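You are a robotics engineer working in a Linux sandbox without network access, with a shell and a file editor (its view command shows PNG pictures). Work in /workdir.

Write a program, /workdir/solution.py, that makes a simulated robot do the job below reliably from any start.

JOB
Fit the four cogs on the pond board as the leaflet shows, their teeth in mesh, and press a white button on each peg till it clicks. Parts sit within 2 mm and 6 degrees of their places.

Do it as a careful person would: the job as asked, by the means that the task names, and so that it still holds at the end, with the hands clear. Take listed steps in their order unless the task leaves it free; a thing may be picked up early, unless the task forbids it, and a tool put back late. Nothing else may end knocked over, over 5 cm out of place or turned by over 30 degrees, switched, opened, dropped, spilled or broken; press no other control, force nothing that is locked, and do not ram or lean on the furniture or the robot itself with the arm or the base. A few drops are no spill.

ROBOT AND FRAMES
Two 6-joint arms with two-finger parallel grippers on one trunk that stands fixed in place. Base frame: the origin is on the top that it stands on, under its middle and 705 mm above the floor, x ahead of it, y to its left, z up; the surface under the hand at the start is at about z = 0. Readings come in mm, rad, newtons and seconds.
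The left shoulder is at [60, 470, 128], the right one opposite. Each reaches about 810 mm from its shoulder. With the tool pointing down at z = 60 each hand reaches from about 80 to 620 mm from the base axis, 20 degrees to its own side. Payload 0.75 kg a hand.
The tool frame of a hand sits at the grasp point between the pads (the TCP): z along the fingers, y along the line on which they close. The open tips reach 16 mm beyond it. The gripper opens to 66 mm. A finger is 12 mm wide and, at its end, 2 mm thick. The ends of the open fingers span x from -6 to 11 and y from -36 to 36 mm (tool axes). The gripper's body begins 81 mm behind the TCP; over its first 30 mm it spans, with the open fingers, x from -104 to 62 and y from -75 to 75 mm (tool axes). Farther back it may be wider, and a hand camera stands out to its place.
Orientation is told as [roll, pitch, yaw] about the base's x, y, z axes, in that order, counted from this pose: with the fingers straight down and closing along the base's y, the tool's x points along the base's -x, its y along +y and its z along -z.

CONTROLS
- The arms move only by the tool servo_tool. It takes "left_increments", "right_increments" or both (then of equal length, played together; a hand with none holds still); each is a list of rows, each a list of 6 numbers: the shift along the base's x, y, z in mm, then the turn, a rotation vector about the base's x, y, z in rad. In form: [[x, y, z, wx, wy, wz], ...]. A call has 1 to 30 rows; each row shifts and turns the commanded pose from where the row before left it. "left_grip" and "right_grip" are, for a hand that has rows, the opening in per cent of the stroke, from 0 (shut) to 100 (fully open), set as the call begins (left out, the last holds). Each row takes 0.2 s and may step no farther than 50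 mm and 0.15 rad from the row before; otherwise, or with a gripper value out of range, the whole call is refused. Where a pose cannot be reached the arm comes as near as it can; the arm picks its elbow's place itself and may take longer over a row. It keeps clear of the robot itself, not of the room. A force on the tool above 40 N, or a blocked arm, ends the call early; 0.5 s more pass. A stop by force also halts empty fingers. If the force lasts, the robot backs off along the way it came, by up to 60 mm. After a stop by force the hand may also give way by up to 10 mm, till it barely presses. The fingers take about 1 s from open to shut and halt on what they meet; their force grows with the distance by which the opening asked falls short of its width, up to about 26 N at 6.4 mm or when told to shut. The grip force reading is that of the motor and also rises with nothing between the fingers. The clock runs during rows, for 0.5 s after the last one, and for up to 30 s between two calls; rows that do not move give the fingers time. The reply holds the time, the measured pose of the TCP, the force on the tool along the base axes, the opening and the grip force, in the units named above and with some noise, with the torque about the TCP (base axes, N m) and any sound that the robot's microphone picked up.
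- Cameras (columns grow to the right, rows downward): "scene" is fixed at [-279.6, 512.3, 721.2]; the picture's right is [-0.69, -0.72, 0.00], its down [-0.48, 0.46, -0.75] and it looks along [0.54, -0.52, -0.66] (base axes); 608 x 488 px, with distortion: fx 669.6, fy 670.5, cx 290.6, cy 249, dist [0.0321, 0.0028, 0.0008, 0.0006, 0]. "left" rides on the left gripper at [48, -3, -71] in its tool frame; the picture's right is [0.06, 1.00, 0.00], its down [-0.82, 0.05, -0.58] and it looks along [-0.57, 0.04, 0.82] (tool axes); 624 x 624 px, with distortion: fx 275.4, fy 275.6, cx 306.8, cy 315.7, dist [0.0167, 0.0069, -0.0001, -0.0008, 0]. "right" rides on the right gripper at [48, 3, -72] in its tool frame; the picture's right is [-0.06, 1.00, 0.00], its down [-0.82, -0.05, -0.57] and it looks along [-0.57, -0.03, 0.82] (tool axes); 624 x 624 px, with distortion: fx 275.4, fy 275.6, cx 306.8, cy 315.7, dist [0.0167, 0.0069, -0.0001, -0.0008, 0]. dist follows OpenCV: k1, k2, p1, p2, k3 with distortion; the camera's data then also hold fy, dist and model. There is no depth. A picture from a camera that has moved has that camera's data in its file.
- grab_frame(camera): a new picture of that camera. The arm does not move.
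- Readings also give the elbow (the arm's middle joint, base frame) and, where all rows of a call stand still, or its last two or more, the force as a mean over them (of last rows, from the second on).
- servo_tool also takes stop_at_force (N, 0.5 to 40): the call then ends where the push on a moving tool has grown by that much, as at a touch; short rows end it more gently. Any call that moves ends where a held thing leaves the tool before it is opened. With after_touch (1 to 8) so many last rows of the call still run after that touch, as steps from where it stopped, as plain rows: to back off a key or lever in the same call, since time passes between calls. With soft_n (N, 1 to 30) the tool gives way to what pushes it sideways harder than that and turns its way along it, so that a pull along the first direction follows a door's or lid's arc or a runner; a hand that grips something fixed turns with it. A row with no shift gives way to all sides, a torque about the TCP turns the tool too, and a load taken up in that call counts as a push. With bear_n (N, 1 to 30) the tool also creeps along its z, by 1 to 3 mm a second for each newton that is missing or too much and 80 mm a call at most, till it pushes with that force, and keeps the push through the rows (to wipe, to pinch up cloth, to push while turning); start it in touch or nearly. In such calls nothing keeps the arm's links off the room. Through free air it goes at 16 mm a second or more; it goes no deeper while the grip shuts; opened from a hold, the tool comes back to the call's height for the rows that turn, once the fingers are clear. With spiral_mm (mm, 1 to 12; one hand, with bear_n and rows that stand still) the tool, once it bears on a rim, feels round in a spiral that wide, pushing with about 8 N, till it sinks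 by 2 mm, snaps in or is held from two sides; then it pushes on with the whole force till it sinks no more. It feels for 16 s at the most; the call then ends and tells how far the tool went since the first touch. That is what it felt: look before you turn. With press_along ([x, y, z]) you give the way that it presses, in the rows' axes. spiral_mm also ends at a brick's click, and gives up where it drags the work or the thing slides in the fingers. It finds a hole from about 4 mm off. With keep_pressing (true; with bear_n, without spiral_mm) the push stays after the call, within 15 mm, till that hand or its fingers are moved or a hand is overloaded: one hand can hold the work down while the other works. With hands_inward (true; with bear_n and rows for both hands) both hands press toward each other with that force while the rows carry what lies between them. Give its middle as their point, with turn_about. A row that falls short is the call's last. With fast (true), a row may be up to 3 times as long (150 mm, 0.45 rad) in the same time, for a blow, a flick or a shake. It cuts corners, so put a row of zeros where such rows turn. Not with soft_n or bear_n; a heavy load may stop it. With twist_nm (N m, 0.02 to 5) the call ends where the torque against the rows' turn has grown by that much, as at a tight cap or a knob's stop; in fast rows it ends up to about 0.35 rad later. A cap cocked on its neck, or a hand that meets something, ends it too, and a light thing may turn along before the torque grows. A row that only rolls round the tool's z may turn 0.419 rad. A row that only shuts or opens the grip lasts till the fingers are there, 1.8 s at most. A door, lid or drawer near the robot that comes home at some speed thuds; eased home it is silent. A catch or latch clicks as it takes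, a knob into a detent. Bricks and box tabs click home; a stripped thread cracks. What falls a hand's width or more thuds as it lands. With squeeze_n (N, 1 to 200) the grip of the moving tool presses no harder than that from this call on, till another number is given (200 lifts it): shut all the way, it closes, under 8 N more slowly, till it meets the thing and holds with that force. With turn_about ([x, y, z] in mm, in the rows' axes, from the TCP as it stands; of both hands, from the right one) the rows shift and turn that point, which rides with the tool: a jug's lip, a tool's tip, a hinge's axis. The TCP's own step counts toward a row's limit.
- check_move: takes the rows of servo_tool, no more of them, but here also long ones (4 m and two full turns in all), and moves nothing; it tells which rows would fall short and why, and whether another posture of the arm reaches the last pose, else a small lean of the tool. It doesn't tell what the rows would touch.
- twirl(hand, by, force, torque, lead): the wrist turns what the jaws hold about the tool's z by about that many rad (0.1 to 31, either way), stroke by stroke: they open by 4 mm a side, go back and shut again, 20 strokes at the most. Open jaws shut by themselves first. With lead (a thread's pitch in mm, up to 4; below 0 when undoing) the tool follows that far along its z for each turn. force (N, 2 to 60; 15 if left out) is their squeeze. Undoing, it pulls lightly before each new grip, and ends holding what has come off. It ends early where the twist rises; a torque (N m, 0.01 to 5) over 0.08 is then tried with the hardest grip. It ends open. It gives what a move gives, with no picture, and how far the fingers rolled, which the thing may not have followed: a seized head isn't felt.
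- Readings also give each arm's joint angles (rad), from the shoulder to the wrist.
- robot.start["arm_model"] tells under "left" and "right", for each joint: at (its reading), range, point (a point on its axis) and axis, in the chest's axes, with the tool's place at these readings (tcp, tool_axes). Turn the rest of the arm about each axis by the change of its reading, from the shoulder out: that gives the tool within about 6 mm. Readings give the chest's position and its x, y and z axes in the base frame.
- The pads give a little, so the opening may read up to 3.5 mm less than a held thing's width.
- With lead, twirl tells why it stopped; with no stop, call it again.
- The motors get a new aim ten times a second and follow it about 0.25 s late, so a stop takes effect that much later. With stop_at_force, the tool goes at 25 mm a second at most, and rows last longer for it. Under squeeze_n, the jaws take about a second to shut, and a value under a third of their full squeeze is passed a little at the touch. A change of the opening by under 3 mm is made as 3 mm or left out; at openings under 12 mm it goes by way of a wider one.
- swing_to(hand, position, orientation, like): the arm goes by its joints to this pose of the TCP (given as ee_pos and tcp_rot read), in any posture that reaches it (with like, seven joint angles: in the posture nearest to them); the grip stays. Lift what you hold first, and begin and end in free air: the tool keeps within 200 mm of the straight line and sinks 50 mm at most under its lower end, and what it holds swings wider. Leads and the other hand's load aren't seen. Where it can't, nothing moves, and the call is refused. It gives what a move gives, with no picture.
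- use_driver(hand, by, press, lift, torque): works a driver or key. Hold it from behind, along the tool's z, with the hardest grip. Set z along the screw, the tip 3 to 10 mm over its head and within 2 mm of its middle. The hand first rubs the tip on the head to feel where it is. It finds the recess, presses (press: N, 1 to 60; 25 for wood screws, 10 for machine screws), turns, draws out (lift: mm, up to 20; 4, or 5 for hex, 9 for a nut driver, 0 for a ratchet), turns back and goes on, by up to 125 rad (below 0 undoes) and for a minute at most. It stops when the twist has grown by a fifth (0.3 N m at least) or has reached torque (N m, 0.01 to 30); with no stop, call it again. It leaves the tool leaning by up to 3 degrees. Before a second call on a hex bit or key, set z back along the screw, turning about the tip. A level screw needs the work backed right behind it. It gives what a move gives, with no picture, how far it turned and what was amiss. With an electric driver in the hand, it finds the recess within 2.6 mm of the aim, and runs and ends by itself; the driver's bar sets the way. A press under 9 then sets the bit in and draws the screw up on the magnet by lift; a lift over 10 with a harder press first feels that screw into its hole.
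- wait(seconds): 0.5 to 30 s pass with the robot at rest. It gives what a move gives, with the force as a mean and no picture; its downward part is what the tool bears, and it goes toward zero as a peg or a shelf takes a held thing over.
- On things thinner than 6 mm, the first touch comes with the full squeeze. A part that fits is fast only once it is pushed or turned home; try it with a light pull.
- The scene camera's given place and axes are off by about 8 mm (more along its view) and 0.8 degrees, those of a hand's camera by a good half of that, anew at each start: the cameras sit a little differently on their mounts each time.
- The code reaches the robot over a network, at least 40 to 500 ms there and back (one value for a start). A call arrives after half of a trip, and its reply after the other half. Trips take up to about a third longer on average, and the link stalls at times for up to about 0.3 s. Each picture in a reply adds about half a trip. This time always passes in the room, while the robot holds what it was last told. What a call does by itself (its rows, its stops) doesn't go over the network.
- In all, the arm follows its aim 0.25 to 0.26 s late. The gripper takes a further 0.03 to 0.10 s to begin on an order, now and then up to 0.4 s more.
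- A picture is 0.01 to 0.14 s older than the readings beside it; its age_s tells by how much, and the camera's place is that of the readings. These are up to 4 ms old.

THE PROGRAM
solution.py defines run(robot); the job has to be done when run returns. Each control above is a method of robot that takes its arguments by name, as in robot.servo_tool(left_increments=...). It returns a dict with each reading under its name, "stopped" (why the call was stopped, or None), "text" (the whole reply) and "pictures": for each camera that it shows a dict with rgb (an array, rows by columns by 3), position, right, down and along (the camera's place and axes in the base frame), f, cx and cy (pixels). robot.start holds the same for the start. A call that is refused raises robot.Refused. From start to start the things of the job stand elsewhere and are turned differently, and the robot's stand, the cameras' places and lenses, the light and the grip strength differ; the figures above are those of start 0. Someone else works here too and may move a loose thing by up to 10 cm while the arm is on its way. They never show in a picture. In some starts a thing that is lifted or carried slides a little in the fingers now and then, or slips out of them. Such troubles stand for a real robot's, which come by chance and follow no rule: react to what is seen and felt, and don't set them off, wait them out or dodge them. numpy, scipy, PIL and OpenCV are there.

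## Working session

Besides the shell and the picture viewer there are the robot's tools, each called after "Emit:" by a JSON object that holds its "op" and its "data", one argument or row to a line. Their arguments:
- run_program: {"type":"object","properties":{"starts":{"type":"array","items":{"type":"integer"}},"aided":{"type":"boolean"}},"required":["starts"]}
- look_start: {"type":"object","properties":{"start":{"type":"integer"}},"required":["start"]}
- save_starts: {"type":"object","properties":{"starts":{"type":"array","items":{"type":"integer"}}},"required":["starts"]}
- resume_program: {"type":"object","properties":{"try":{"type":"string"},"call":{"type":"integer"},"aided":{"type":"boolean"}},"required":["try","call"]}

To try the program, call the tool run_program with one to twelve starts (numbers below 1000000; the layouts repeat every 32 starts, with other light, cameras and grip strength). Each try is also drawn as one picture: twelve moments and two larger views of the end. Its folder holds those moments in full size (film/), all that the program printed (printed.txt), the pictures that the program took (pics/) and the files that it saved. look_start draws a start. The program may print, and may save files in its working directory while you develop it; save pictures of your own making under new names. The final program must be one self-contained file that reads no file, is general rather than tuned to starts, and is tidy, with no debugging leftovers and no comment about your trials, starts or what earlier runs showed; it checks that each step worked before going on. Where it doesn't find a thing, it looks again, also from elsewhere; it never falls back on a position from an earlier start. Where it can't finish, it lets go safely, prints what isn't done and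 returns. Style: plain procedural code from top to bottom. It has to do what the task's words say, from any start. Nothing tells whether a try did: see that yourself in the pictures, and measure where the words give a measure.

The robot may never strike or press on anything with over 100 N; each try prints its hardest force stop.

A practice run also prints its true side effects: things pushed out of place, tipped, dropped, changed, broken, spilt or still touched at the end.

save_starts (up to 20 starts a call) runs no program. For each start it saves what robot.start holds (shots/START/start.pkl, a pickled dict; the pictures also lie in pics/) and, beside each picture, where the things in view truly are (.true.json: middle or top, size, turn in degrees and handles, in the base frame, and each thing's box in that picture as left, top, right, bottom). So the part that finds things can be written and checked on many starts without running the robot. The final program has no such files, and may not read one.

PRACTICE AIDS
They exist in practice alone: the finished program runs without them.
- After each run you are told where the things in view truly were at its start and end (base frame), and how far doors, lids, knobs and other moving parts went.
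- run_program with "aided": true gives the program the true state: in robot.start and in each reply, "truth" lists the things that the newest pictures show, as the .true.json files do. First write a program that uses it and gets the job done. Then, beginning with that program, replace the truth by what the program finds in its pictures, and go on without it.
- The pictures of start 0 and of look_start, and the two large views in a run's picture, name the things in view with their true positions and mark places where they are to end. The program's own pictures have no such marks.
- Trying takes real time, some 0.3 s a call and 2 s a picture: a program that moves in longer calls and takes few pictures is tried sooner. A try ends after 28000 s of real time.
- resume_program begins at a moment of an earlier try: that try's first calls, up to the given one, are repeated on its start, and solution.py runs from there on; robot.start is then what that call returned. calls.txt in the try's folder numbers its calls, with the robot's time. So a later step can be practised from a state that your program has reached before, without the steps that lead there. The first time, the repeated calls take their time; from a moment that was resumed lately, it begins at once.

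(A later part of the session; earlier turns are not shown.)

```bash
cd /workdir && cat src/b_board.py
```

```text
# ---------------------------------------------------------------- pictures

def make_view(picture, camera, gains=1.0):
    rgb = (picture["rgb"] * gains).astype(np.float32)
    return SimpleNamespace(picture=picture, rgb=rgb, camera=camera, size=np.array(rgb.shape[1::-1]),
                           clear=np.ones(rgb.shape[:2], np.uint8))


def hand_view(arm, picture):
    """A hand's picture, with its camera's calibrated pose and a mask of what the fingers hide."""
    q = joints_for(arm, camera_pose(picture) @ inverse(arm.mount_told), arm.q)
    hand = tool_at(arm, q + arm.offsets)
    view = make_view(picture, hand @ arm.mount, arm.gains)
    view.q, view.tool = q, hand
    for side in (-1, 1):
        corners = project(view, hand, (FINGER_SHAPE + [0, arm.width / 2, 0]) * [1, side, 1])
        corners = np.vstack([corners, view.size * [(1 + side) / 2, 1]]).astype(np.int32)
        cv2.fillConvexPoly(view.clear, cv2.convexHull(corners), 0)
    view.clear = cv2.erode(view.clear, np.ones((5, 5)))
    return view


def look(arm):
    view = hand_view(arm, arm.robot.grab_frame(camera=arm.name)["pictures"][arm.name])
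    seen(arm, view)  #DEV
    return view


def project(view, m, points):
    """The pixels of points given in the frame m. What lies far outside the view lands off the picture."""
    p, picture = apply(inverse(view.camera) @ m, points), view.picture
    depth = np.maximum(p[..., 2], 1.0)
    x, y = np.clip(p[..., 0] / depth, -2, 2), np.clip(p[..., 1] / depth, -2, 2)
    k1, k2, p1, p2, k3 = picture.get("dist", np.zeros(5))
    r = x * x + y * y
    gain = 1 + r * (k1 + r * (k2 + r * k3))
    return np.stack([picture["cx"] + picture["f"] * (x * gain + 2 * p1 * x * y + p2 * (r + 2 * x * x)),
                     picture["cy"] + picture.get("fy", picture["f"])
                     * (y * gain + 2 * p2 * x * y + p1 * (r + 2 * y * y))], -1)


def sample(image, pixels):
    pixels = pixels.astype(np.float32)
    return cv2.remap(image, pixels[..., 0], pixels[..., 1], cv2.INTER_LINEAR)


def in_picture(view, pixels, margin=5):
    inside = ((pixels > margin) & (pixels < view.size - 1 - margin)).all(-1)
    column, row = np.clip(pixels, 0, view.size - 1).astype(int).T
    return inside & (view.clear[row, column] > 0)


def tint(colour):
    """How red and how blue a colour is, each as the log of its ratio to green."""
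    r, g, b = np.log(np.moveaxis(colour, -1, 0) + 3)
    return r - g, b - g


def balance(colours, true_tint):
    """The gains that give these colours their true tint."""
    red, blue = np.array(true_tint) - np.median(tint(colours), axis=1)
    return np.exp([red, 0, blue])


def first_gains(picture):
    """A first white balance, from the wood that covers most of the top."""
    colours, x, y = plan_view(make_view(picture, camera_pose(picture)), 10.0, 4.0)
    return balance(colours[(colours.max(-1) > 45) & (x < 420)], WOOD_TINT)


def normals(view, m, points, tangents):
    """Pixels and normals of an edge. The normals point to the left of the tangents, as the picture is seen."""
    pixels = project(view, m, points)
    along = project(view, m, points + 0.1 * tangents) - pixels
    return pixels, np.c_[along[:, 1], -along[:, 0]] / (np.linalg.norm(along, axis=1)[:, None] + 1e-12)


def scan(view, pixels, across, reach):
    """The colours along each normal, at steps of half a pixel."""
    steps = np.arange(-reach - 5, reach + 5.1, 0.5)
    line = pixels[:, None] + steps[:, None] * across[:, None]
    side = 0.7 * across[:, None, ::-1] * [1, -1]
    return (sample(view.rgb, line - side) + sample(view.rgb, line + side)) / 2


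def strongest(response, colours, reach):
    """The offset and height of each scan's peak, and the colours just before and after it."""
    rows, middle = np.arange(len(response)), response.shape[1] // 2
    k = 10 + response[:, 10:-10].argmax(1)
    a, b, c = response[rows, k - 1], response[rows, k], response[rows, k + 1]
    offset = (k - middle + np.clip(0.5 * (a - c) / np.minimum(a - 2 * b + c, -1e-9), -1, 1)) / 2
    return offset, np.where((b >= a) & (b >= c), b, 0), colours[rows, k - 6], colours[rows, k + 6]


def rise(signal):
    return gaussian_filter1d(signal, 2, axis=1, order=1)


def fit(view, m, edges, reaches, prior=None, spread=(50, 50, 50, 0.5, 0.5, 0.5), least=15):
    """Fits a pose to the edges that edges(view, m, reach) finds. Gives it, and how many edge points agree."""
    prior, weight, agreeing = m if prior is None else prior, 0.5 / np.array(spread), 0
    for reach in reaches:
        points, found, across = edges(view, m, reach)
        if len(points) < least:
            return m, 0
        for _ in range(2):
            def misses(six):
                return ((project(view, m @ twist(six), points) - found) * across).sum(1)
            miss = misses(np.zeros(6))
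            slope = np.stack([(misses(1e-4 * e) - miss) / 1e-4 for e in np.eye(6)], 1)
            trust = 1 / (1 + (miss / (reach / 4)) ** 2)
            drift = between(np.eye(4), inverse(prior) @ m)
            m = m @ twist(-np.linalg.solve(slope.T @ (slope * trust[:, None]) + np.diag(weight ** 2),
                                           slope.T @ (trust * miss) + weight ** 2 * drift))
        agreeing = int((np.abs(miss) < 0.7).sum())
    return m, agreeing


# ---------------------------------------------------------------- the board

def board_print():
    """Points and tangents of the pond's rim (kind 0), its waves (1) and its fish (2 orange, 3 pink)."""
    lines = []
    for corner, way in (((1, -1), (0, 1)), ((1, 1), (-1, 0)), ((-1, 1), (0, -1)), ((-1, -1), (1, 0))):
        share = np.linspace(0.03, 1.97, 70)[:, None]
        lines.append((POND * (corner + share * way), np.tile(way, (70, 1)), 0))
    x = np.linspace(-97, 97, 130)
    for k in range(5):
        angle = 0.1884 * x + 0.986 - 1.005 * k
        lines.append((np.c_[x, 25.843 * k - 51.873 + 2.417 * np.sin(angle)],
                      np.c_[np.ones(130), 0.455 * np.cos(angle)], 1))
    angle = np.radians(np.linspace(35, 325, 24))
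    for fish, kind in zip(FISH, (2, 2, 3)):
        lines.append((fish + np.c_[7.93 * np.cos(angle), 4.78 * np.sin(angle)],
                      np.c_[-7.93 * np.sin(angle), 4.78 * np.cos(angle)], kind))
    points, tangents = (np.pad(np.vstack([line[k] for line in lines]), ((0, 0), (0, 1))) for k in (0, 1))
    return points, -tangents, np.concatenate([[kind] * len(p) for p, _, kind in lines])


BOARD_PRINT = board_print()


def is_pond(colour):
    red, blue = tint(colour)
    return (red < -0.06) & (red > -0.5) & (blue > -0.1) & (blue < 0.28) & (colour[..., 1] > 30)


def board_edges(view, m, reach):
    points, tangents, kind = BOARD_PRINT
    pixels, across = normals(view, m, points, tangents)
    colours = scan(view, pixels, across, reach)
    step = rise(colours)
    line = 20 * gaussian_filter1d(colours[..., 0], 3, axis=1, order=2)
    response = np.choose(kind[:, None], [-step[..., 2], line, step[..., 2], step[..., 1]])
    response /= gaussian_filter1d(colours[..., 1], 4, axis=1) + 5
    offset, height, inner, outer = strongest(response, colours, reach)
    good = np.choose(kind, [is_pond(inner) & (outer[:, 0] > 1.05 * outer[:, 2]), is_pond(inner) & is_pond(outer),
                            is_pond(outer) & (inner[:, 0] > 1.5 * inner[:, 2]),
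                            is_pond(outer) & (inner[:, 0] > 1.15 * inner[:, 1])])
    good &= (height > 0.02) & in_picture(view, pixels, reach + 4)
    return points[good], (pixels + offset[:, None] * across)[good], across[good]


def plan_view(view, height, cell):
    """The picture laid onto a level plane: its colours, and the x and y of each cell."""
    x, y = np.meshgrid(np.arange(20, 560, cell), np.arange(-420, 640, cell))
    pixels = project(view, np.eye(4), np.stack([x, y, np.full(x.shape, height)], -1))
    return sample(cv2.GaussianBlur(view.rgb, (0, 0), 1), pixels), x, y


def find_board(view):
    """Searches the whole picture for the board. Gives its pose and how many edge points agree."""
    colours, x, y = plan_view(view, BOARD_TOP, 4.0)
    votes = np.where(is_pond(colours), 1, np.where(colours.max(-1) > 45, -1, 0)).astype(np.float32)
    u, v = np.meshgrid(np.arange(-144, 145, 4.0), np.arange(-144, 145, 4.0))
    tries = []
    for yaw in np.radians(np.arange(0, 180, 4)):
        outside = (np.abs(np.stack([u, v], -1) @ spin(yaw)[:2, :2]) - POND).max(-1)
        stencil = np.where(outside < 0, 1, np.where(outside < 20, -1, 0)).astype(np.float32)
        score = cv2.filter2D(votes, -1, stencil, borderType=cv2.BORDER_CONSTANT)
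        tries.append((score.max(), yaw, x.flat[score.argmax()], y.flat[score.argmax()]))
    _, yaw, *place = max(tries)
    fits = [fit(view, pose(spin(yaw + flip), [*place, BOARD_TOP]), board_edges, (14, 10, 7, 5, 3, 2, 2))
            for flip in (0, np.pi)]
    return max(fits, key=lambda result: result[1])


def track_board(arm, view):
    """Brings the arm's idea of the board up to date, and tells whether the picture showed it."""
    spread = (10, 10, 0.3, 0.001, 0.001, 0.1)
    m, agreeing = fit(view, arm.board, board_edges, (10, 6, 4, 2, 2), spread=spread)
    if agreeing < 350 or length(between(arm.board, m)[:2]) > 4:
        other, count = find_board(view)
        if count > 1.15 * agreeing + 30 and other[2, 2] > 0.998 and abs(wrap(heading(other) - heading(m))) < 1.5:
            level = pose(spin(heading(other)), [*other[:2, 3], BOARD_TOP])
            m, agreeing = fit(view, level, board_edges, (6, 4, 2, 2), spread=spread)
    note('board', agreeing, between(arm.board, m) * [1, 1, 1, 57, 57, 57])  #DEV
    if agreeing >= 90:
        arm.board = m
    return agreeing >= 90


# ---------------------------------------------------------------- the fingers and the calibration

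def finger_edges(view, m, reach):
    """The outline of the open fingers' ends. With a long reach, each finger is sought as a whole."""
    corners = np.array([[13.77, 10.35, -5], [10.1, 0, 15.55], [-0.4, 0, 15.58], [-6.35, 1.56, -2]])
    share = np.linspace(0.15, 0.85, 12)[:, None]
    results = []
    for side in (-1, 1):
        ends = (corners + [0, STROKE / 2, 0]) * [1, side, 1]
        points = np.vstack([a + share * (b - a) for a, b in zip(ends, ends[1:])])
        pixels, across = normals(view, m, points, -side * np.repeat(np.diff(ends, axis=0), 12, 0))
        if reach > 5:
            shifts = np.mgrid[-35:36, -35:36].reshape(2, -1).T[:, None]
            light = cv2.GaussianBlur(np.log(view.rgb.mean(2) + 15), (0, 0), 1.2)
            contrast = sample(light, pixels + shifts + 2.5 * across) - sample(light, pixels + shifts - 2.5 * across)
            pixels = pixels + shifts[np.clip(contrast, -0.3, 0.3).sum(1).argmax()]
        colours = scan(view, pixels, across, min(reach, 3))
        offset, height, _, _ = strongest(rise(colours.mean(2)), colours, reach)
        results.append([part[height > 1.5] for part in (points, pixels + offset[:, None] * across, across)])
    return [np.vstack(parts) for parts in zip(*results)]


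def calibrate(arm, views, boards):
    """Finds the camera's mount from the fingers, and the joints' offsets from several views of the board."""
    blend = make_view(views[0].picture, arm.mount_told)
    blend.rgb = np.mean([view.rgb for view in views], 0)
    fingers, agreeing = fit(blend, np.eye(4), finger_edges, (30, 30, 3, 2, 2), spread=(8, 8, 8, 0.01, 0.01, 0.01))
    points, found, across = finger_edges(blend, fingers, 2)
    keep = np.abs(((project(blend, fingers, points) - found) * across).sum(1)) < 0.7
    seen = [inverse(view.camera) @ board for view, board in zip(views, boards)]

    def unpack(x):
        return x[:6], arm.mount_told @ twist(x[6:12]), pose(spin(x[14]), [x[12], x[13], BOARD_TOP])

    def residuals(x):
        offsets, blend.camera, board = unpack(x)
        gaps = [between(board, tool_at(arm, view.q + offsets) @ blend.camera @ m) for view, m in zip(views, seen)]
        tips = ((project(blend, np.eye(4), points) - found) * across).sum(1)[keep]
        return np.r_[(np.array(gaps) / [0.5, 0.5, 0.5, 0.002, 0.002, 0.002]).ravel(), tips / 4,
                     offsets / 0.03, x[6:9] / 5, x[9:12] / 0.008]

    x = least_squares(residuals, np.r_[np.zeros(12), boards[0][:2, 3], heading(boards[0])])
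    worst = np.abs(residuals(x)[:6 * len(views)]).max()
    note('calib', arm.name, 'fingers', agreeing, 'worst', worst, 'offs', np.degrees(x[:6]), 'dX', x[6:9], np.degrees(x[9:12]), 'board', x[12:14], np.degrees(x[14]), 'fing', between(np.eye(4), inverse(arm.mount_told) @ inverse(fingers) @ arm.mount_told)[:3])  #DEV
    if agreeing < 35 or worst > 5:
        return False
    arm.offsets, arm.mount, arm.board = unpack(x)
    return True
```

```bash
cd /workdir && cat src/c_parts.py
```

```text
# ---------------------------------------------------------------- the cogs and the buttons

def ring(radius, height, count=40):
    angle = np.arange(count) * 2 * np.pi / count
    return np.c_[radius * np.cos(angle), radius * np.sin(angle), np.full(count, height)]


def part_shape(kind):
    """The corners of the convex bodies that make up a part. Its frame lies in the middle of its foot."""
    if kind == "white":
        return [np.vstack([ring(9.1, 0), ring(9.1, 12.3), ring(5.8, 15.5), ring(2.5, 18)])]
    pitch = 2.0 * TEETH[kind]
    tooth = np.array([[pitch + out, side * half * share, z]
                      for out, half in ((-5.3, 2.85), (-0.25, 2.76), (3.5, 0.78))
                      for side in (-1, 1) for z, share in ((0, 0.32), (1.83, 1), (7.2, 1), (9, 0.32))])
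    disc = np.vstack([ring(pitch - 4.35, 0, 72), ring(pitch - 4.35, 9, 72)])
    hub = np.vstack([ring(10.8, 8), ring(10.8, 23), ring(9.8, 24)])
    return [disc, hub] + [tooth @ spin(2 * np.pi * k / TEETH[kind]).T for k in range(TEETH[kind])]


SHAPES = {kind: part_shape(kind) for kind in [*TEETH, "white"]}


def has_colour(kind, colour):
    red, blue = tint(colour)
    if kind == "red":
        return (red > 0.6) & (red - blue > 0.6) & (blue > -0.75)
    if kind == "yellow":
        return (blue < -0.75) & (red > -0.1) & (red < 0.5)
    if kind == "blue":
        return (blue - red > 0.6) & (blue > 0.15)
    if kind == "green":
        return (red < -0.4) & (blue < -0.25)
    return (blue - red > -0.55) & (blue - red < 0.3) & (np.abs(red + blue) < 0.4) & (colour[..., 1] > 15)


def colour_mask(view, kind):
    """The pixels of a part's colour. White is what is clearly less warm than the wood around it."""
    colours = cv2.GaussianBlur(view.rgb, (0, 0), 1.2)
    mask = has_colour(kind, colours)
    if kind == "white":
        red, blue = tint(colours)
        cool = np.clip(128 + 100 * (blue - red), 0, 255).astype(np.uint8)
        around = np.minimum(cv2.medianBlur(cool, 151), 100)
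        mask &= (cool > around + 14) & (red > -0.09)
    return cv2.morphologyEx(mask.astype(np.uint8) & view.clear, cv2.MORPH_OPEN, np.ones((3, 3)))


def silhouette(view, m, kind):
    """The part's mask in the picture, and the corners of each of its bodies' outlines."""
    mask, outlines = np.zeros_like(view.clear), []
    for body in SHAPES[kind]:
        pixels = project(view, m, body)
        hull = cv2.convexHull(pixels.astype(np.float32), returnPoints=False).ravel()
        cv2.fillConvexPoly(mask, np.round(16 * pixels[hull]).astype(np.int32), 1, shift=4)
        outlines.append(np.c_[body, pixels][np.r_[hull, hull[0]]])
    return mask, outlines


def part_outline(view, m, kind):
    """Points on the part's outline where the fingers do not hide it, with their pixels and outward normals."""
    mask, outlines = silhouette(view, m, kind)
    rows = []
    for corners in outlines:
        sides = np.diff(corners, axis=0)
        ends = np.r_[0, np.cumsum(np.linalg.norm(sides[:, 3:], axis=1) + 1e-9)]
        way = np.arange(0, ends[-1], 1.5 if kind == "white" else 2.5)
        k = np.searchsorted(ends, way, side="right") - 1
        sides = sides[k] / np.diff(ends)[k, None]
        rows.append(np.c_[corners[k] + (way - ends[k])[:, None] * sides, sides[:, 4], -sides[:, 3]])
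    rows = np.vstack(rows)
    for gap in (1.6, 4):
        rows = rows[in_picture(view, rows[:, 3:5] + gap * rows[:, 5:]) & in_picture(view, rows[:, 3:5])]
        column, row = np.round(rows[:, 3:5] + gap * rows[:, 5:]).astype(int).T
        rows = rows[mask[row, column] == 0]
    return rows[:, :3], rows[:, 3:5], rows[:, 5:]


def part_edges(kind):
    def edges(view, m, reach):
        points, pixels, across = part_outline(view, m, kind)
        if len(points) == 0:
            return points, pixels, across
        colours = scan(view, pixels, across, reach)
        own, step = has_colour(kind, gaussian_filter1d(colours, 1.5, axis=1)), rise(colours)
        border = np.roll(own, 5, 1) & (kind == "white" or ~np.roll(own, -5, 1))
        response = np.linalg.norm(step - 0.7 * step.mean(2, keepdims=True), axis=2)
        offset, height, _, _ = strongest(response * border, colours, reach)
        good = height > 0.6
        return points[good], (pixels + offset[:, None] * across)[good], across[good]
    return edges


def fit_part(view, kind, m, reaches, spread):
    """Fits a part near m. Gives its pose and the share of its outline that the picture bears out."""
    m, agreeing = fit(view, m, part_edges(kind), reaches, spread=spread, least=10)
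    return m, agreeing / max(len(part_outline(view, m, kind)[0]), 30)


def ground_point(view, pixel, height):
    """The point at this height that the pixel shows, or None."""
    picture = view.picture
    ray = view.camera[:3, :3] @ [*((pixel - [picture["cx"], picture["cy"]]) / picture["f"]), 1]
    return view.camera[:3, 3] + ray * (height - view.camera[2, 3]) / ray[2] if ray[2] < -0.2 else None


def centre_on(view, kind, m, blob):
    """Slides a part along the top till its outline covers the blob."""
    for _ in range(3):
        mask = silhouette(view, m, kind)[0] & view.clear
        if not mask.any():
            break
        slope = project(view, pose(place=m[:3, 3]), np.eye(3)[:2]) - project(view, m, np.zeros(3))
        shift = np.argwhere(blob).mean(0) - np.argwhere(mask).mean(0)
        m = moved(m, np.r_[np.linalg.solve(slope.T, shift[::-1]), np.zeros(4)])
    mask = silhouette(view, m, kind)[0] & view.clear
    return m, (mask & blob).sum() / (mask | blob).sum()


def turn_to_crank(view, m):
    """Turns the red cog's frame by whole teeth, so that its x axis points at the crank."""
    turns = [m @ pose(spin(2 * np.pi * k / TEETH["red"])) for k in range(TEETH["red"])]
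    crank = np.vstack([ring(2.5, z, 8) + [CRANK, 0, 0] for z in (12, 16, 20, 24)])
    pixels = np.array([project(view, turned, crank) for turned in turns])
    pale = ~has_colour("red", sample(view.rgb, pixels)) & in_picture(view, pixels.reshape(-1, 2)).reshape(-1, 32)
    return turns[pale.sum(1).argmax()]


def find_parts(view, kind):
    """All parts of this kind that stand upright in the picture, as (share borne out, pose)."""
    count, labels, stats, centres = cv2.connectedComponentsWithStats(colour_mask(view, kind))
    results = []
    for k in np.flatnonzero(stats[1:, cv2.CC_STAT_AREA] > 60) + 1:
        place = ground_point(view, centres[k], 14.0)
        if place is None or not (60 < place[0] < 500 and abs(place[1]) < 640):
            continue
        m, overlap = centre_on(view, kind, pose(place=[*place[:2], 6]), (labels == k).astype(np.uint8))
        if overlap < 0.4:
            continue
        if kind == "white":
            m, share = fit_part(view, kind, m, (5, 4, 3, 2, 2), (20, 20, 0.7, 0.001, 0.001, 0.001))
        else:
            turns = [m @ pose(spin(2 * np.pi * step / 4 / TEETH[kind])) for step in range(4)]
            fits = [fit_part(view, kind, turned, (6, 4, 3), (20, 20, 20, 0.03, 0.03, 1)) for turned in turns]
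            m = max(fits, key=lambda result: result[1])[0]
            m, share = fit_part(view, kind, m, (4, 3, 2, 2), (20, 20, 20, 0.03, 0.03, 1))
        score = share * overlap if kind == "white" else share
        results.append((score, turn_to_crank(view, m) if kind == "red" else m))
    return sorted(results, key=lambda result: -result[0])
```

```bash
cd /workdir && cat src/d_main.py src/z_dev.py
```

```text
# ---------------------------------------------------------------- getting about

TRAVEL = 108.0


class Trouble(Exception):
    """A step did not work; the part is then sought anew."""


def bearing(arm, place):
    x, y = place[:2] - arm.points[1, :2]
    return np.arctan2(y, x)


def distance(arm, place):
    return length(place[:2] - arm.points[1, :2])


def at_height(m, height):
    return raised(m, height - m[2, 3])


def reachable(arm, m):
    return (length(m[:3, 3] - WRIST * m[:3, 2] - arm.points[1]) < REACH and distance(arm, m[:3, 3]) > 140
            and abs(wrap(heading(m) - bearing(arm, m[:3, 3]))) < 2.6)


def within_reach(arm, m):
    """The pose, drawn toward the shoulder as far as needed."""
    inward = spin(bearing(arm, m[:3, 3])) @ [-5, 0, 0]
    while length(m[:3, 3] - WRIST * m[:3, 2] - arm.points[1]) > REACH:
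        m = pose(m[:3, :3], m[:3, 3] + inward)
    return m


def travel(arm, goal, pace=30.0, grip=None):
    """Goes up, across at a safe height and down again. The wrist turns the way that keeps off its stops."""
    start, path = tool(arm), []
    if length(between(start, goal)[:2]) > 12 or length(between(start, goal)[3:]) > 0.3:
        path = [within_reach(arm, at_height(m, max(m[2, 3], TRAVEL))) for m in (start, goal)]
        turns = [wrap(heading(m) - bearing(arm, m[:3, 3])) for m in path]
        if abs(turns[1] - turns[0]) > 1.8:
            middle = (path[0][:3, 3] + path[1][:3, 3]) / 2
            path.insert(1, within_reach(arm, hand_pose(middle, bearing(arm, middle) + np.mean(turns))))
    for m in path + [goal]:
        way = between(tool(arm), m)
        if (m is goal or length(way[:3]) > 8 or length(way[3:]) > 0.1) and move(arm, m, pace, grip)["stopped"]:
            raise Trouble("the move was stopped")


def park(arm):
    travel(arm, hand_pose([260, 0.8 * arm.points[1, 1], 190]))


def take_turn(arms, arm):
    """Clears the other arm out of the way."""
    for other in arms:
        if other is not arm and abs(tool(other)[1, 3]) < 330:
            park(other)


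# ---------------------------------------------------------------- surveying

def survey(arm, board):
    """Looks at the board from several sides, and calibrates the arm by it."""
    views, boards = [], []
    stands = [(500, 170, 0, 0), (530, 130, -0.8, 0.1), (520, 120, 0.8, -0.1), (470, 115, 0, -0.2),
              (540, 115, 0.3, 0.15), (450, 200, -0.4, 0), (480, 150, 0.5, -0.3), (420, 230, 0, -0.1)]
    for radius, height, yaw, pitch in stands:
        toward = bearing(arm, board[:3, 3])
        place = arm.points[1] + spin(toward) @ [min(radius, distance(arm, board[:3, 3])), 0, 0]
        travel(arm, within_reach(arm, hand_pose([*place[:2], height], yaw + toward / 2, pitch)), grip=STROKE)
        view = look(arm)
        m, agreeing = find_board(view)
        note('survey', agreeing, m[:3, 3], np.degrees(heading(m)))  #DEV
        if agreeing > 350 and m[2, 2] > 0.98:
            board = m
            views.append(view)
            boards.append(m)
            points = apply(np.eye(4), BOARD_PRINT[0] * 0.9)
            pixels = project(view, m, points + [0, 5, 0])
            colours = sample(view.rgb, pixels[in_picture(view, pixels)][None])[0]
            arm.gains = arm.gains * balance(colours[is_pond(colours)], POND_TINT)
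        if len(views) >= 5:
            if calibrate(arm, views, boards):
                return [hand_view(arm, view.picture) for view in views]
            del views[0], boards[0]
    raise Trouble("the board was not seen well enough")


def on_peg(arm, peg, height, angle=0.0):
    """The pose of a part on a peg, with its foot this high above the board."""
    return arm.board @ pose(spin(angle), [*PEGS[peg], height])


def loose_parts(arm, view, kind, done, least):
    results = find_parts(view, kind)
    note('parts', kind, [(round(s, 2), m[:3, 3].round(1).tolist()) for s, m in results if s > 0.2])  #DEV
    pegs = [project(view, on_peg(arm, peg, 0), np.array([[0, 0, z] for z in range(0, 45, 4)])) for peg in PEGS]
    if kind == "white":
        results = [(score, m) for score, m in results
                   if np.linalg.norm(np.vstack(pegs) - project(view, m, [0, 0, 9]), axis=1).min()
                   > 2500 / length(m[:3, 3] - view.camera[:3, 3])]
    return [(score, m) for score, m in results if score > least]


def note_sightings(job, arm, view):
    for kind in SHAPES:
        if kind not in job.done:
            for score, m in loose_parts(arm, view, kind, job.done, 0.35 if kind == "white" else 0.45):
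                known = [s for s in job.sightings if s.kind == kind and length(s.place - m[:3, 3]) < 30]
                if all(s.score < score for s in known):
                    job.sightings = [s for s in job.sightings if not any(s is k for k in known)]
                    job.sightings.append(SimpleNamespace(kind=kind, score=score, place=m[:3, 3]))


def search(job, kind):
    """Looks over the top from one stand after another, till a part of this kind shows."""
    for x, y, yaw in ((330, 300, 0), (330, 140, -0.5), (230, 140, -1.4), (330, 440, 0), (250, 300, 1.0)):
        for arm in job.arms:
            side = np.sign(arm.points[1, 1])
            take_turn(job.arms, arm)
            travel(arm, within_reach(arm, hand_pose([x, side * y, 190], side * yaw)), grip=STROKE)
            note_sightings(job, arm, look(arm))
            if any(s.kind == kind for s in job.sightings):
                return


# ---------------------------------------------------------------- picking up

def meshing_angle(job, arm, kind, view=None):
    """How a cog has to be turned on the board for its teeth to fall between those of the cog before it."""
    if kind in ("red", "white"):
        return 0.0
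    before = list(PEGS)[list(PEGS).index(kind) - 1]
    if view is not None:
        m, share = seat_of(job, arm, view, before, before)
        if share > 0.3:
            job.angles[before] = heading(m)
    x, y = PEGS[kind] - PEGS[before]
    toward = np.arctan2(y, x)
    return toward + np.pi + (TEETH[before] * (toward - job.angles[before]) - np.pi) / TEETH[kind]


def grasp_at(part, kind, yaw, pitch):
    """The tool's pose for taking a part by its hub or side, with the fingers' ends just clear of what is below."""
    height = (8.0 if kind == "white" else 16.5) + 4 * abs(np.sin(pitch))
    return part @ hand_pose([0, 0, height], yaw - heading(part), pitch) @ pose(place=[-3, 0, -11])


def plan_grasp(arm, kind, part, target):
    """The yaw and pitch of a grasp that the arm can both take and bring to the peg, leaning no more than needed."""
    toward = bearing(arm, target[:3, 3])
    period = 2 * np.pi if kind == "red" else 2 * np.pi / TEETH.get(kind, 360)
    options = []
    for pitch in np.radians([0, -6, -12, -18, -24, -30, -36]):
        for yaw in np.radians(np.arange(-150, 151, 10)):
            for aim in (toward / 2, toward):
                last = aim + wrap(yaw + heading(target) - heading(part) - aim, period)
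                ends = grasp_at(part, kind, yaw, pitch), grasp_at(target, kind, last, pitch)
                if kind == "red" and abs(np.sin(yaw - heading(part))) > 0.8:
                    continue
                if all(reachable(arm, at_height(m, TRAVEL)) for m in ends):
                    options.append((-12 * pitch + (last - toward / 2) ** 2 + 0.5 * yaw ** 2, yaw, pitch, last))
    if not options:
        raise Trouble("the part is out of reach")
    return min(options)[1:]


def choose(job, place, pegs):
    """The arm and the peg that suit a part at this place."""
    def cost(choice):
        arm, peg = choice
        to_peg = distance(arm, on_peg(arm, peg, 0)[:3, 3])
        return max(distance(arm, place), to_peg) + 0.1 * to_peg
    return min(((arm, peg) for arm in job.arms for peg in pegs), key=cost)


def nearest_part(job, arm, kind, place):
    view = look(arm)
    results = loose_parts(arm, view, kind, job.done, 0.45)
    if not results:
        raise Trouble("the part is not where it was seen")
    return min((m for _, m in results), key=lambda m: length(m[:2, 3] - place[:2]))


def pick(job, arm, kind, peg, place):
    """Takes the part that was seen at this place. Gives its pose in the tool's frame and the yaw for the peg."""
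    opening = 34 if kind == "white" else 38
    travel(arm, within_reach(arm, hand_pose([place[0] + 10, place[1], TRAVEL], bearing(arm, place) / 2)), grip=STROKE)
    part = nearest_part(job, arm, kind, place)
    for _ in range(4):
        yaw, pitch, last = plan_grasp(arm, kind, part, on_peg(arm, peg, 0, meshing_angle(job, arm, kind)))
        note('plan', np.degrees([yaw, pitch, last]))  #DEV
        travel(arm, raised(grasp_at(part, kind, yaw, pitch), 30), grip=STROKE)
        before, part = part, nearest_part(job, arm, kind, part[:3, 3])
        if length(between(before, part)[:2]) < 8:
            break
    else:
        raise Trouble("the part does not stay put")
    part = pose(spin(heading(part)), part[:3, 3])
    grasp = grasp_at(part, kind, yaw, pitch)
    settle(arm, raised(grasp, 22), 1.5, 3, grip=opening)
    if settle(arm, grasp, 1.3, 1.0, pace=8)["stopped"]:
        raise Trouble("the fingers met something")
    held = inverse(tool(arm)) @ part
    note('at grasp', between(grasp, tool(arm))[:3], held[:3, 3])  #DEV
    look(arm)  #DEV
    set_grip(arm, 0, 4)
    note('width', arm.width)  #DEV
    if abs(arm.width - (17 if kind == "white" else 20.6)) > 2.5:
        raise Trouble("the fingers did not close on the part")
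    held[1, 3] = 0
    if move(arm, raised(tool(arm), 25), 8)["stopped"]:
        raise Trouble("the lift was stopped")
    return see_held(look(arm), kind, held), last


def see_held(view, kind, held):
    """Where the part sits in the fingers."""
    if kind == "white":
        m, share = fit_part(view, kind, view.tool @ held, (6, 4, 2, 2), (2, 2, 0.5, 0.005, 0.005, 0.005))
    else:
        m, share = fit_part(view, kind, view.tool @ held, (8, 6, 4, 2, 2), (5, 5, 5, 0.1, 0.1, 0.3))
    m = inverse(view.tool) @ m
    note('held', share, m[:3, 3], between(held, m) * [1, 1, 1, 57, 57, 57])  #DEV
    if share < 0.35:
        raise Trouble("the part is not seen in the fingers")
    return m


# ---------------------------------------------------------------- putting on

def seat_of(job, arm, view, kind, peg):
    """The pose, in the board's frame, of a part that should sit on this peg, and the share of it borne out."""
    if kind == "white":
        guesses = [on_peg(arm, peg, PEG_SHOULDER)]
    else:
        guesses = [on_peg(arm, peg, WASHER, job.angles[kind] + k * np.pi / 2 / TEETH[kind]) for k in (0, -1, 1, 2)]
    fits = [fit_part(view, kind, m, (4, 3, 2, 2), (1, 1, 2, 0.02, 0.02, 1)) for m in guesses]
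    m, share = max(fits, key=lambda result: result[1])
    m = inverse(arm.board) @ m
    note('seat', kind, share, m[:3, 3] - [*PEGS[peg], 0], np.degrees(m[:2, 2]), np.degrees(heading(m)))  #DEV
    return m, share


def line_up(job, arm, kind, peg, held, yaw):
    """Brings the held part just above its peg. Gives the tool's pose for the part's foot on the board."""
    period = 2 * np.pi if kind == "red" else 2 * np.pi / TEETH.get(kind, 3600)
    view = None
    for height in (PEG_TOP + 22, PEG_TOP + 5, None):
        angle = meshing_angle(job, arm, kind, view)
        angle += period * np.round(wrap(yaw - heading(on_peg(arm, peg, 0, angle) @ inverse(held))) / period)
        goal = on_peg(arm, peg, 0, angle) @ inverse(held)
        if height is None:
            job.angles[kind] = angle
            return goal, held
        travel(arm, raised(goal, height), pace=20)
        view = look(arm)
        if not track_board(arm, view):
            raise Trouble("the board is not in sight")
        held = see_held(view, kind, held)


def lag(arm, goal):
    miss = between(goal, tool(arm))
    note('lag', miss[:3], np.degrees(miss[3:]), arm.reply[arm.name + '_ft_force'])  #DEV
    return miss[2]


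def put_cog(job, arm, kind, goal):
    settle(arm, raised(goal, PEG_TOP + 3), 0.8, 1.5)
    lag(arm, raised(goal, PEG_TOP + 3))
    for height in (PEG_TOP - 5, PEG_SHOULDER - 6, 11, 4, WASHER - 1):
        move(arm, raised(goal, height), 4)
        lag(arm, raised(goal, height))
        look(arm)  #DEV


def put_button(job, arm, goal):
    settle(arm, raised(goal, PEG_TOP + 2), 0.5, 1.0, 8)
    lag(arm, raised(goal, PEG_TOP + 2))
    for height in (PEG_TOP - 2, PEG_TOP - 5, PEG_TOP - 8, PEG_TOP - 12, PEG_TOP - 16, PEG_TOP - 20):
        move(arm, raised(goal, height), 3)
        lag(arm, raised(goal, height))
        look(arm)  #DEV


def fit_one(job, kind, pegs):
    if not any(s.kind == kind for s in job.sightings):
        search(job, kind)
    sightings = [s for s in job.sightings if s.kind == kind]
    if not sightings:
        raise Trouble("the part was not found")
    sighting = max(sightings, key=lambda s: s.score)
    job.sightings = [s for s in job.sightings if s is not sighting]
    arm, peg = choose(job, sighting.place, pegs)
    note('=====', kind, arm.name, peg, sighting.score, sighting.place)  #DEV
    take_turn(job.arms, arm)
    job.arm = arm
    held, yaw = pick(job, arm, kind, peg, sighting.place)
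    goal, held = line_up(job, arm, kind, peg, held, yaw)
    if kind == "white":
        put_button(job, arm, goal)
    else:
        put_cog(job, arm, kind, goal)
    move(arm, tool(arm))
    set_grip(arm, 34)
    move(arm, raised(tool(arm), 35), 12)
    set_grip(arm, STROKE)
    view = look(arm)
    track_board(arm, view)
    m, share = seat_of(job, arm, view, kind, peg)
    job.angles[kind] = heading(m)
    return peg


def run(robot):
    job = SimpleNamespace(arms=[make_arm(robot, "left"), make_arm(robot, "right")], sightings=[], done=[], angles={})
    picture = robot.start["pictures"]["scene"]
    board, _ = find_board(make_view(picture, camera_pose(picture), first_gains(picture)))
    for arm in job.arms[::-1]:
        take_turn(job.arms, arm)
        for view in survey(arm, board):
            note_sightings(job, arm, view)
        travel(arm, hand_pose([320, 0.5 * arm.points[1, 1], 170]))
        note_sightings(job, arm, look(arm))
    note([(s.kind, round(s.score, 2), s.place.round().tolist()) for s in job.sightings])  #DEV
    for kind in PEGS:
        fit_one(job, kind, [kind])
        job.done.append(kind)
    pegs = list(PEGS)
    while pegs:
        pegs.remove(fit_one(job, "white", pegs))
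    park(job.arm)


import pickle as _pk
_REC=[None]
np.set_printoptions(linewidth=220,suppress=True,precision=2)
def note(*a):
    r=_REC[0]
    print(f"[{len(r.log)-1 if r else ''}]",*[round(float(x),2) if isinstance(x,(float,np.floating)) else x for x in a])
class _Rec:
    def __init__(s,robot):
        s._r=robot; s.start=robot.start; s.Refused=robot.Refused; s.log=[('start',{},robot.start)]; s.keep=[]
    def __getattr__(s,name):
        f=getattr(s._r,name)
        def g(**kw):
            r=f(**kw); s.log.append((name,kw,r))
            if r.get('stopped'): note('STOPPED',r['stopped'])
            for l in r['text'].split('\n'):
                if not l.startswith(('t:','left','right','chest','taken','stops so far')): note('TEXT',l)
            return r
        return g
def keep(*a):
    if _REC[0]: _REC[0].keep.append((len(_REC[0].log)-1,)+a)
def seen(arm,view): keep('view',arm.name,{k:v for k,v in vars(arm).items() if k not in('robot','reply')})
_run=run
def run(robot):
    _REC[0]=r=_Rec(robot)
    try: _run(r)
    finally: _pk.dump((r.log,r.keep),open('log.pkl','wb'))
```

```bash
cd /workdir && ls runs && cat runs/009_start1/printed.txt | sed 's/  */ /g' | grep -v "parts .* \[\]" | cut -c1-220 | sed -n 1,400p | awk 'NR>60' | head -260
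```

```text
002_start1
004_start2
005_start0
005_start1
006_start1
007_start1
008_start19
008_start3
009_start1
[83] parts yellow [(0.75, [250.3, -138.8, 6.3])]
[83] plan [ 0. -6. 32.94]
[86] parts yellow [(0.8, [249.8, -138.7, 6.8])]
[88] at grasp [-0.54 0.76 -0.4 ] [ 4.12 -0.79 27.5 ]
[90] width 20.8
[92] held 0.9 [ 4.38 0.08 27.14] [ 0.26 0.08 -0.36 -0.24 1.15 -0.2 ]
[96] board 445 [-0.89 -0.16 0.25 -0. 0.08 0.06]
[96] held 0.88 [ 4.42 0.09 27.26] [0.04 0. 0.12 0.3 0.36 0.03]
[96] seat red 0.76 [ 0.47 -0.28 1.89] [-0.07 -0.23] 0.23
[98] board 413 [ 0.19 0.25 0.1 -0.02 0.07 -0. ]
[98] held 0.84 [ 4.37 0.06 27.28] [-0.05 -0.03 0.02 0.17 -0.18 0.04]
[98] seat red 0.73 [ 0.52 -0.32 2.02] [-0.05 -0.36] 0.23
[101] lag [ 0.27 -0.51 -0.94] [-0.3 -0.02 -0.09] [-6.3, -14.9, -1.8]
[102] lag [-0.89 -2.17 -0.14] [-0.03 0.09 0.04] [8.2, 16.7, 0.0]
[104] lag [-0.67 -0.37 0.55] [ 0.04 -0.01 0.14] [0.2, 3.8, 4.4]
[106] lag [-0.45 -0.25 -1.85] [-0.2 0.04 0.22] [1.6, 3.4, 3.5]
[108] lag [-0.34 -0.25 1.54] [-0.13 0.02 -0. ] [-1.9, -1.2, 3.4]
[110] lag [-0.03 -0.04 1.34] [-0.17 -0.01 -0.13] [1.1, 3.7, 10.1]
[116] board 467 [-0.01 -0.18 0.14 0.01 0.04 0.01]
[116] seat yellow 0.74 [-0.03 0.4 0.91] [-0.4 0.61] 143.16
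[116] ===== blue right blue 0.77 [ 338.16 -182.9 5.05]
[120] parts blue [(0.79, [337.7, -183.7, 6.3])]
[120] plan [ 0. 0. 34.34]
[123] parts blue [(0.82, [340.4, -136.5, 7.2])]
[123] plan [ 0. 0. 35.27]
[127] parts blue [(0.72, [340.3, -136.9, 6.8])]
[129] at grasp [ 0.4 -0.2 -0.18] [ 3.34 0.2 27.33]
[131] width 20.8
[133] held 0.64 [ 3.47 -0.01 26.41] [ 0.13 -0.01 -0.93 0.03 0.21 0.14]
[137] board 456 [ 0.4 -0.25 -0.02 0.03 -0.07 -0.03]
[137] held 0.86 [ 3.63 0.09 26.34] [ 0.16 0.09 -0.06 -0.1 0.13 -0.01]
[137] seat yellow 0.0 [-0. 0. 1.] [ 0. -0.] 143.16
[139] board 449 [ 0.14 0.16 -0.01 -0.01 -0.04 -0.01]
[139] held 0.86 [ 3.64 0.09 26.24] [ 0.02 -0. -0.1 -0.07 -0.2 -0.03]
[139] seat yellow 0.28 [0.23 0.02 1.28] [-0.41 1.04] 144.46
[141] lag [ 0.42 -0.21 -1.08] [-0.18 0.2 0.12] [-4.7, -12.9, -2.6]
[142] lag [-0.36 -1.28 -2.79] [-0.24 -0.12 0.1 ] [2.6, 6.0, 3.7]
[144] lag [-0.75 -0.37 2.6 ] [-0.14 0.02 -0.31] [1.4, 2.3, 2.3]
[146] lag [-0.83 0.25 -0.51] [0. 0.12 0.08] [1.1, 3.0, 3.0]
[148] lag [-0.51 -0.62 -1.02] [0.28 0.03 0.07] [0.9, 4.4, 3.0]
[150] lag [-0.51 0.17 2.08] [-0.09 0.05 0.18] [-6.5, -14.9, -0.5]
[156] board 568 [-0.36 0.19 -0.06 0. -0.02 0.01]
[156] seat blue 0.68 [-0.05 0.33 1.26] [-0.18 -0.42] 136.99
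[156] ===== green left green 0.83 [311.47 240.57 6.5 ]
[162] parts green [(0.73, [319.6, 237.4, 6.2])]
[162] plan [ 10. 0. -32.56]
[165] parts green [(0.69, [319.8, 237.7, 7.4])]
[170] at grasp [-0.12 -0.47 -0.09] [ 2.71 0.49 27.42]
[172] width 20.8
[174] held 0.68 [ 2.12 0.16 27.04] [-0.59 0.16 -0.38 0.42 0.09 -0.03]
[178] board 322 [-1.19 1.35 -0.72 0.02 0.07 -0.1 ]
[178] held 0.79 [ 2.38 0.17 26.99] [ 0.25 0.01 -0.06 -0.09 0.63 0.18]
[178] seat blue 0.82 [-0.14 0.25 2. ] [1.08 0.42] 137.02
[180] board 277 [-0.26 -0.21 0.11 -0.01 0.06 0.03]
[180] held 0.75 [ 2.17 0.17 27.09] [-0.2 -0. 0.11 0.01 -0.51 0. ]
[180] seat blue 0.82 [-0.13 0.23 1.96] [0.59 0.4 ] 137.03
[185] lag [-0.41 -1.2 3.81] [-0.73 -0.26 0.01] [6.8, -10.9, -1.5]
[186] lag [-0.16 1.94 -0.95] [0.38 0.14 0.11] [1.7, -4.5, 3.6]
[188] lag [0.75 0.51 1.55] [0.38 0.14 0.11] [1.8, -2.2, 3.4]
[190] lag [ 0.5 0.51 -0.57] [-0.24 -0.23 -0.09] [11.1, -18.1, 0.2]
[192] lag [0.72 0.78 0.59] [ 0.02 -0.24 0.19] [-3.1, 8.9, 0.0]
[194] lag [0.73 0.47 1.78] [ 0.01 -0.04 0.25] [3.1, -2.0, 9.8]
[200] board 318 [ 0.66 0.12 0.08 0.05 0.06 -0.02]
[200] seat green 0.75 [ 0.26 -0.01 1.26] [ 0.25 -0. ] 53.66
[200] ===== white left red 0.96 [231.53 232.22 6.88]
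[204] parts white [(np.float64(0.94), [236.4, 355.0, 7.2]), (np.float64(0.94), [233.6, 294.2, 7.1]), (np.float64(0.9), [232.9, 233.1, 6.8])]
[204] plan [ 0. 0. -29.62]
[207] parts white [(np.float64(0.94), [234.1, 293.9, 8.0]), (np.float64(0.9), [233.4, 233.1, 8.1]), (np.float64(0.75), [236.8, 354.4, 8.1])]
[211] at grasp [ 0.23 -0.83 -0.44] [ 3.23 0.87 18.55]
[213] width 17.0
[215] held 1.0 [ 2.58 0.25 19.07] [-0.65 0.25 0.52 0.04 -0.05 -0.01]
[219] board 410 [ 0.41 -1.39 0.09 -0.03 -0.09 0.11]
[219] held 0.98 [ 2.74 0.14 18.71] [ 0.16 -0.11 -0.37 -0.08 0.02 -0. ]
[221] board 375 [ 0.43 -0.27 0.29 -0.01 -0.06 0. ]
[221] held 0.91 [ 2.88 0.22 18.46] [ 0.14 0.08 -0.25 -0.04 0.03 -0. ]
[229] lag [0.22 1.05 0.24] [ 0.16 0.19 -0.27] [1.8, -2.8, -3.4]
[230] lag [ 1.11 -0.86 3.22] [-0.3 -0.26 0.26] [0.9, -0.1, 9.5]
[232] lag [ 2.11 -1.49 4. ] [-0.75 -0.87 0.04] [4.4, -4.9, 14.1]
[234] lag [1.18 0.02 2.69] [-0.35 0.07 -0.25] [1.7, -0.2, 12.2]
[236] lag [1.04 0.19 4.59] [-0.25 -0.43 -0.13] [3.5, 0.3, 18.1]
[238] lag [0.55 0.27 4.74] [ 0.03 -0.24 0.55] [1.9, 1.9, 32.3]
[240] STOPPED stopped in row 4 (left hand): the force on the tool passed its limit at 46 N (the readings are from after the stop); the commanded pose is now the measured one
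[240] TEXT stopped in row 4 (left hand): the force on the tool passed its limit at 46 N (the readings are from after the stop); the commanded pose is now the measured one
[240] lag [0.28 0.08 8.87] [-0.31 -0.08 -0.07] [-2.4, 2.1, 3.3]
[246] board 456 [-0.56 0.26 -0.2 -0.04 -0.04 0.01]
[246] seat white 1.0 [-0.4 -0.3 28.86] [0.41 0.58] -0.09
[246] ===== white left yellow 0.95 [232.39 293.21 6.93]
[249] parts white [(np.float64(0.93), [236.9, 353.9, 6.9]), (np.float64(0.86), [234.2, 293.0, 7.0])]
[249] plan [ 0. 0. -29.5]
[252] parts white [(np.float64(0.97), [237.4, 353.9, 8.1]), (np.float64(0.95), [234.7, 293.4, 8.1])]
[254] at grasp [ 0.08 -0.1 0.44] [ 3.12 0.08 19.43]
[256] width 17.0
[258] held 1.0 [ 2.6 0.26 19.44] [-0.52 0.26 0. 0.07 -0.02 -0.01]
[262] board 372 [-0.66 0.44 -0.12 0. 0.05 -0.04]
[262] held 0.92 [ 2.61 0.25 19.48] [ 0.01 -0.02 0.04 -0. -0.01 0. ]
[264] board 310 [ 0.7 0.11 0.23 -0.01 0.05 0.03]
[264] held 1.0 [ 2.67 0.3 19.37] [ 0.07 0.05 -0.11 0.07 -0.01 0. ]
[266] lag [0.49 0.03 0.44] [-0.13 -0.19 -0.02] [1.0, -3.1, 3.2]
[267] lag [0.51 0.12 1.95] [-0.23 -0.13 0.28] [0.9, -2.2, 3.1]
[269] lag [ 0.35 -0.19 0.11] [-0.14 0.26 -0.12] [1.6, -1.8, 3.4]
[271] lag [0.42 0.09 1.71] [ 0.03 -0.15 -0.13] [1.3, -1.6, 11.0]
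[273] lag [ 0.42 -0.12 4.42] [-0.06 -0.3 -0.01] [4.4, -3.9, 16.6]
[275] lag [ 1.37 -0.34 4.28] [-0.6 -0.46 0.06] [3.9, -5.3, 17.8]
[277] lag [ 1.48 -0.24 8. ] [-0.75 -0.51 0.01] [4.1, -2.8, 25.6]
[283] board 394 [-0.29 -0.25 -0.16 0.03 0.03 -0.04]
[283] seat white 0.94 [ 0.1 -0.3 28.51] [0.47 0.26] 5.31
[283] ===== white right green 0.95 [ 254.59 -211.76 5.98]
[289] parts white [(np.float64(0.97), [255.3, -212.9, 6.6])]
[289] plan [ 0. 0. 29.98]
[292] parts white [(np.float64(0.97), [255.0, -212.4, 7.2])]
[295] at grasp [ 0.17 -0.02 -0.73] [ 3.17 -0.04 18.27]
[297] width 16.8
[299] held 1.0 [ 2.8 0.03 18.59] [-0.37 0.03 0.32 -0. -0.03 0. ]
[303] board 336 [ 0. 0.36 0.43 -0.01 0.01 0.01]
[303] held 0.97 [ 2.87 0.05 18.45] [ 0.07 0.01 -0.15 0.02 -0. 0. ]
[305] board 291 [ 0.04 0.24 -0.18 -0.01 0.01 0.01]
[305] held 0.97 [ 2.85 0.06 18.54] [-0.02 0.01 0.09 0.03 -0.02 0. ]
[309] lag [ 0.03 -0.25 -0.5 ] [-0.16 -0.02 -0. ] [7.4, 11.5, 0.2]
[310] lag [-0.87 -0.74 0.81] [-0.11 0.13 -0.01] [3.5, 5.8, 8.3]
[312] lag [-0.55 -0.43 -0.51] [ 0.08 -0.09 0.16] [3.0, 3.0, 4.5]
[314] lag [-0.36 0.17 1.59] [-0.06 0.03 -0.01] [-8.7, -14.6, 0.2]
[316] lag [-0.15 0.47 4.79] [ 0.05 -0.04 -0.01] [0.3, 1.6, 16.2]
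[318] TEXT heard: snap
[318] lag [0.57 0.19 4.56] [ 0.72 -0.52 0.09] [1.4, 4.8, 17.9]
[320] lag [0.48 0.19 8.55] [ 0.74 -0.57 -0.03] [-4.9, -7.7, 18.4]
[326] board 363 [-0.16 -0.14 -0.06 -0.03 0.06 0.01]
[326] seat white 0.98 [-0.06 -0.23 27.08] [-0.39 0.35] -0.23
[326] ===== white left blue 0.93 [235.27 353.79 7.06]
[332] parts white [(np.float64(0.87), [237.5, 353.3, 7.0])]
[332] plan [ 0. 0. -32.54]
[334] parts white [(np.float64(0.89), [238.2, 353.4, 8.3]), (np.float64(0.27), [271.8, 532.4, 6.0])]
[336] at grasp [-0.3 0.28 0.31] [ 2.65 -0.23 19.32]
[338] width 17.0
[340] held 1.0 [ 1.93 0.24 18.8 ] [-0.72 0.24 -0.53 0.06 0.01 0. ]
[344] board 423 [-0.14 0.72 -0.42 0.01 -0.04 -0.01]
[344] held 0.98 [ 2.45 0.28 17.71] [ 0.52 0.04 -1.09 0.02 0.07 0. ]
[346] board 400 [ 0.32 0.24 0.21 0.03 -0. 0.04]
[346] held 0.83 [ 2.65 0.27 17.42] [ 0.2 -0.01 -0.28 0.02 0.01 0. ]
[354] lag [-0.19 -0.54 -0.66] [-0.05 0.24 -0.02] [-2.1, 5.1, -0.2]
[355] lag [-0.1 0.74 0.81] [ 0.25 -0.14 0.03] [2.6, -5.7, 4.3]
[357] lag [-0.39 0.32 1.33] [-0. -0.12 0.09] [2.0, -4.1, 4.5]
[359] TEXT heard: snap
[359] lag [-0.05 0.51 1.96] [-0.29 0.06 0.22] [0.5, -1.9, 9.9]
[361] lag [0.05 0.41 5.76] [-0.29 0.05 0.05] [1.7, -2.1, 17.5]
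[363] lag [ 1.44 -0.22 5.91] [-0.48 -0.71 -0.29] [-1.7, 6.3, 16.7]
[365] lag [ 1.67 -0.21 9.91] [-0.61 -0.36 0.11] [-1.7, 7.6, 29.6]
[371] board 409 [-0.04 -0.04 -0.17 0.02 0.02 -0.04]
[371] seat white 1.0 [ 0.21 -0.41 27.35] [0.38 0.45] -1.84
```

```bash
cd /workdir && cat dev/k13.py dev/k6.py dev/mont.py; ls runs/009_start1; cat shots/1/*.true.json | head -80; ls shots/1
```

```text
import sys,pickle; sys.path[:0]=['.','dev']
from solution import *
from k6 import show
from mont import mont
log,kp=pickle.load(open('runs/009_start1/log.pkl','rb'))
print({k:v for k,v in log[318][2].items() if k not in('pictures','truth')})
ims=[]
for i in (221,231,233,235,237,239,241,246,313,315,317,319):
    im=(255*(log[i][2]['pictures'][log[i][1]['camera']]['rgb'][200:380,210:390,::-1]/255.)**.6).astype(np.uint8); im=cv2.resize(im,None,fx=2.2,fy=2.2,interpolation=cv2.INTER_CUBIC); cv2.putText(im,str(i),(3,14),0,.5,(0,255,255)); ims.append(im)
cv2.imwrite('view/a.png',mont(ims,4))
import sys,pickle; sys.path[:0]=['.','dev']
from solution import *
import solution as S
from mont import mont
from scipy.optimize import least_squares as lsq
np.set_printoptions(precision=2,suppress=True,linewidth=200)
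def show(view,uv,q=None,z=4,pad=15,size=460):
    lo=np.maximum(uv.min(0)-pad,0).astype(int); hi=(uv.max(0)+pad).astype(int)
    c=view.rgb[lo[1]:hi[1],lo[0]:hi[0],::-1]*(.7+.3*view.clear[lo[1]:hi[1],lo[0]:hi[0],None])
    z=size/max(c.shape[:2]); im=(255*np.clip(c/255.,0,1)**.6).astype(np.uint8); im=cv2.resize(im,None,fx=z,fy=z,interpolation=cv2.INTER_CUBIC)
    for pp,c in((q,(0,255,255)),(uv,(255,0,255))):
        if pp is not None:
            for p in (pp-lo+.5)*z-.5: cv2.circle(im,(int(round(p[0])),int(round(p[1]))),1,c,-1)
    return im
if __name__=='__main__':
  log,kp=pickle.load(open('runs/006_start1/log.pkl','rb'))
  arm=make_arm(SimpleNamespace(start=log[0][2]),'left')
  arm.mount=inverse(kp[0][3].tool)@kp[0][3].camera
  v=kp[0][3]; arm.offsets=joints_for(arm,v.tool,v.q)-v.q
  def V(i):
    arm.width=[r for n,k,r in log[:kp[i][0]] if n=='servo_tool'][-1]['left_gripper_width']; arm.q=kp[i][3].q
    return hand_view(arm,kp[i][3].picture)
  ims=[]
  for i,kind,c in [(0,'red',(318,358,6,73)),(1,'red',(318,358,6,73)),(2,'red',(318,356,6,73)),(12,'red',(289,99,19,126)),(13,'red',(289,99,19,126)),(14,'red',(289,99,19,126)),(15,'green',(314,243,6,35)),(16,'green',(314,243,6,35)),(17,'green',(314,243,6,35)),(30,'white',(231,357,6,0)),(31,'white',(231,357,6,0)),(32,'white',(231,357,6,0))]:
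    v=V(i); best=(None,-1)
    for k in range(4 if kind!='white' else 1):
        m,n=fit(v,pose(spin(np.radians(c[3])+k*np.pi/2/TEETH.get(kind,1)),c[:3]),part_edges(kind),(14,10,6,4,2,2),spread=(20,20,20,*([.1,.1,1] if kind!='white' else [.01,.01,.01])),least=10)
        if n>best[1]: best=m,n
    m,n=best; P,uv,_=part_outline(v,m,kind); e=part_edges(kind)(v,m,2)
    print(i,kind,n,len(P),m[:3,3],np.degrees(m[:2,2]),np.degrees(heading(m)).round(1),'tool',(inverse(v.tool)@m)[:3,3],'board',(inverse(kp[i][4])@m)[:3,3] if len(kp[i])>4 and kp[i][4] is not None else '')
    ims.append(show(v,uv,e[1]))
  cv2.imwrite('view/a.png',mont(ims,4))
import sys,cv2,numpy as np
def mont(ims,cols,scale=1.0):
    ims=[cv2.resize(i,None,fx=scale,fy=scale,interpolation=cv2.INTER_AREA if scale<1 else cv2.INTER_CUBIC) for i in ims]
    h=max(i.shape[0] for i in ims); w=max(i.shape[1] for i in ims)
    rows=(len(ims)+cols-1)//cols
    out=np.zeros((rows*h,cols*w,3),np.uint8)
    for k,i in enumerate(ims):
        out[k//cols*h:k//cols*h+i.shape[0],k%cols*w:k%cols*w+i.shape[1]]=i
    return out
if __name__=='__main__':
    o,cols,scale=sys.argv[1],int(sys.argv[2]),float(sys.argv[3])
    ims=[]
    for f in sys.argv[4:]:
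        i=cv2.imread(f); cv2.putText(i,f[-30:],(3,14),0,0.5,(0,255,255),1); ims.append(i)
    cv2.imwrite(o,mont(ims,cols,scale))
calls.txt
film
film.png
log.pkl
pics
printed.txt
solution.py
pics
start.pklcat: 'shots/1/*.true.json': No such file or directory
```

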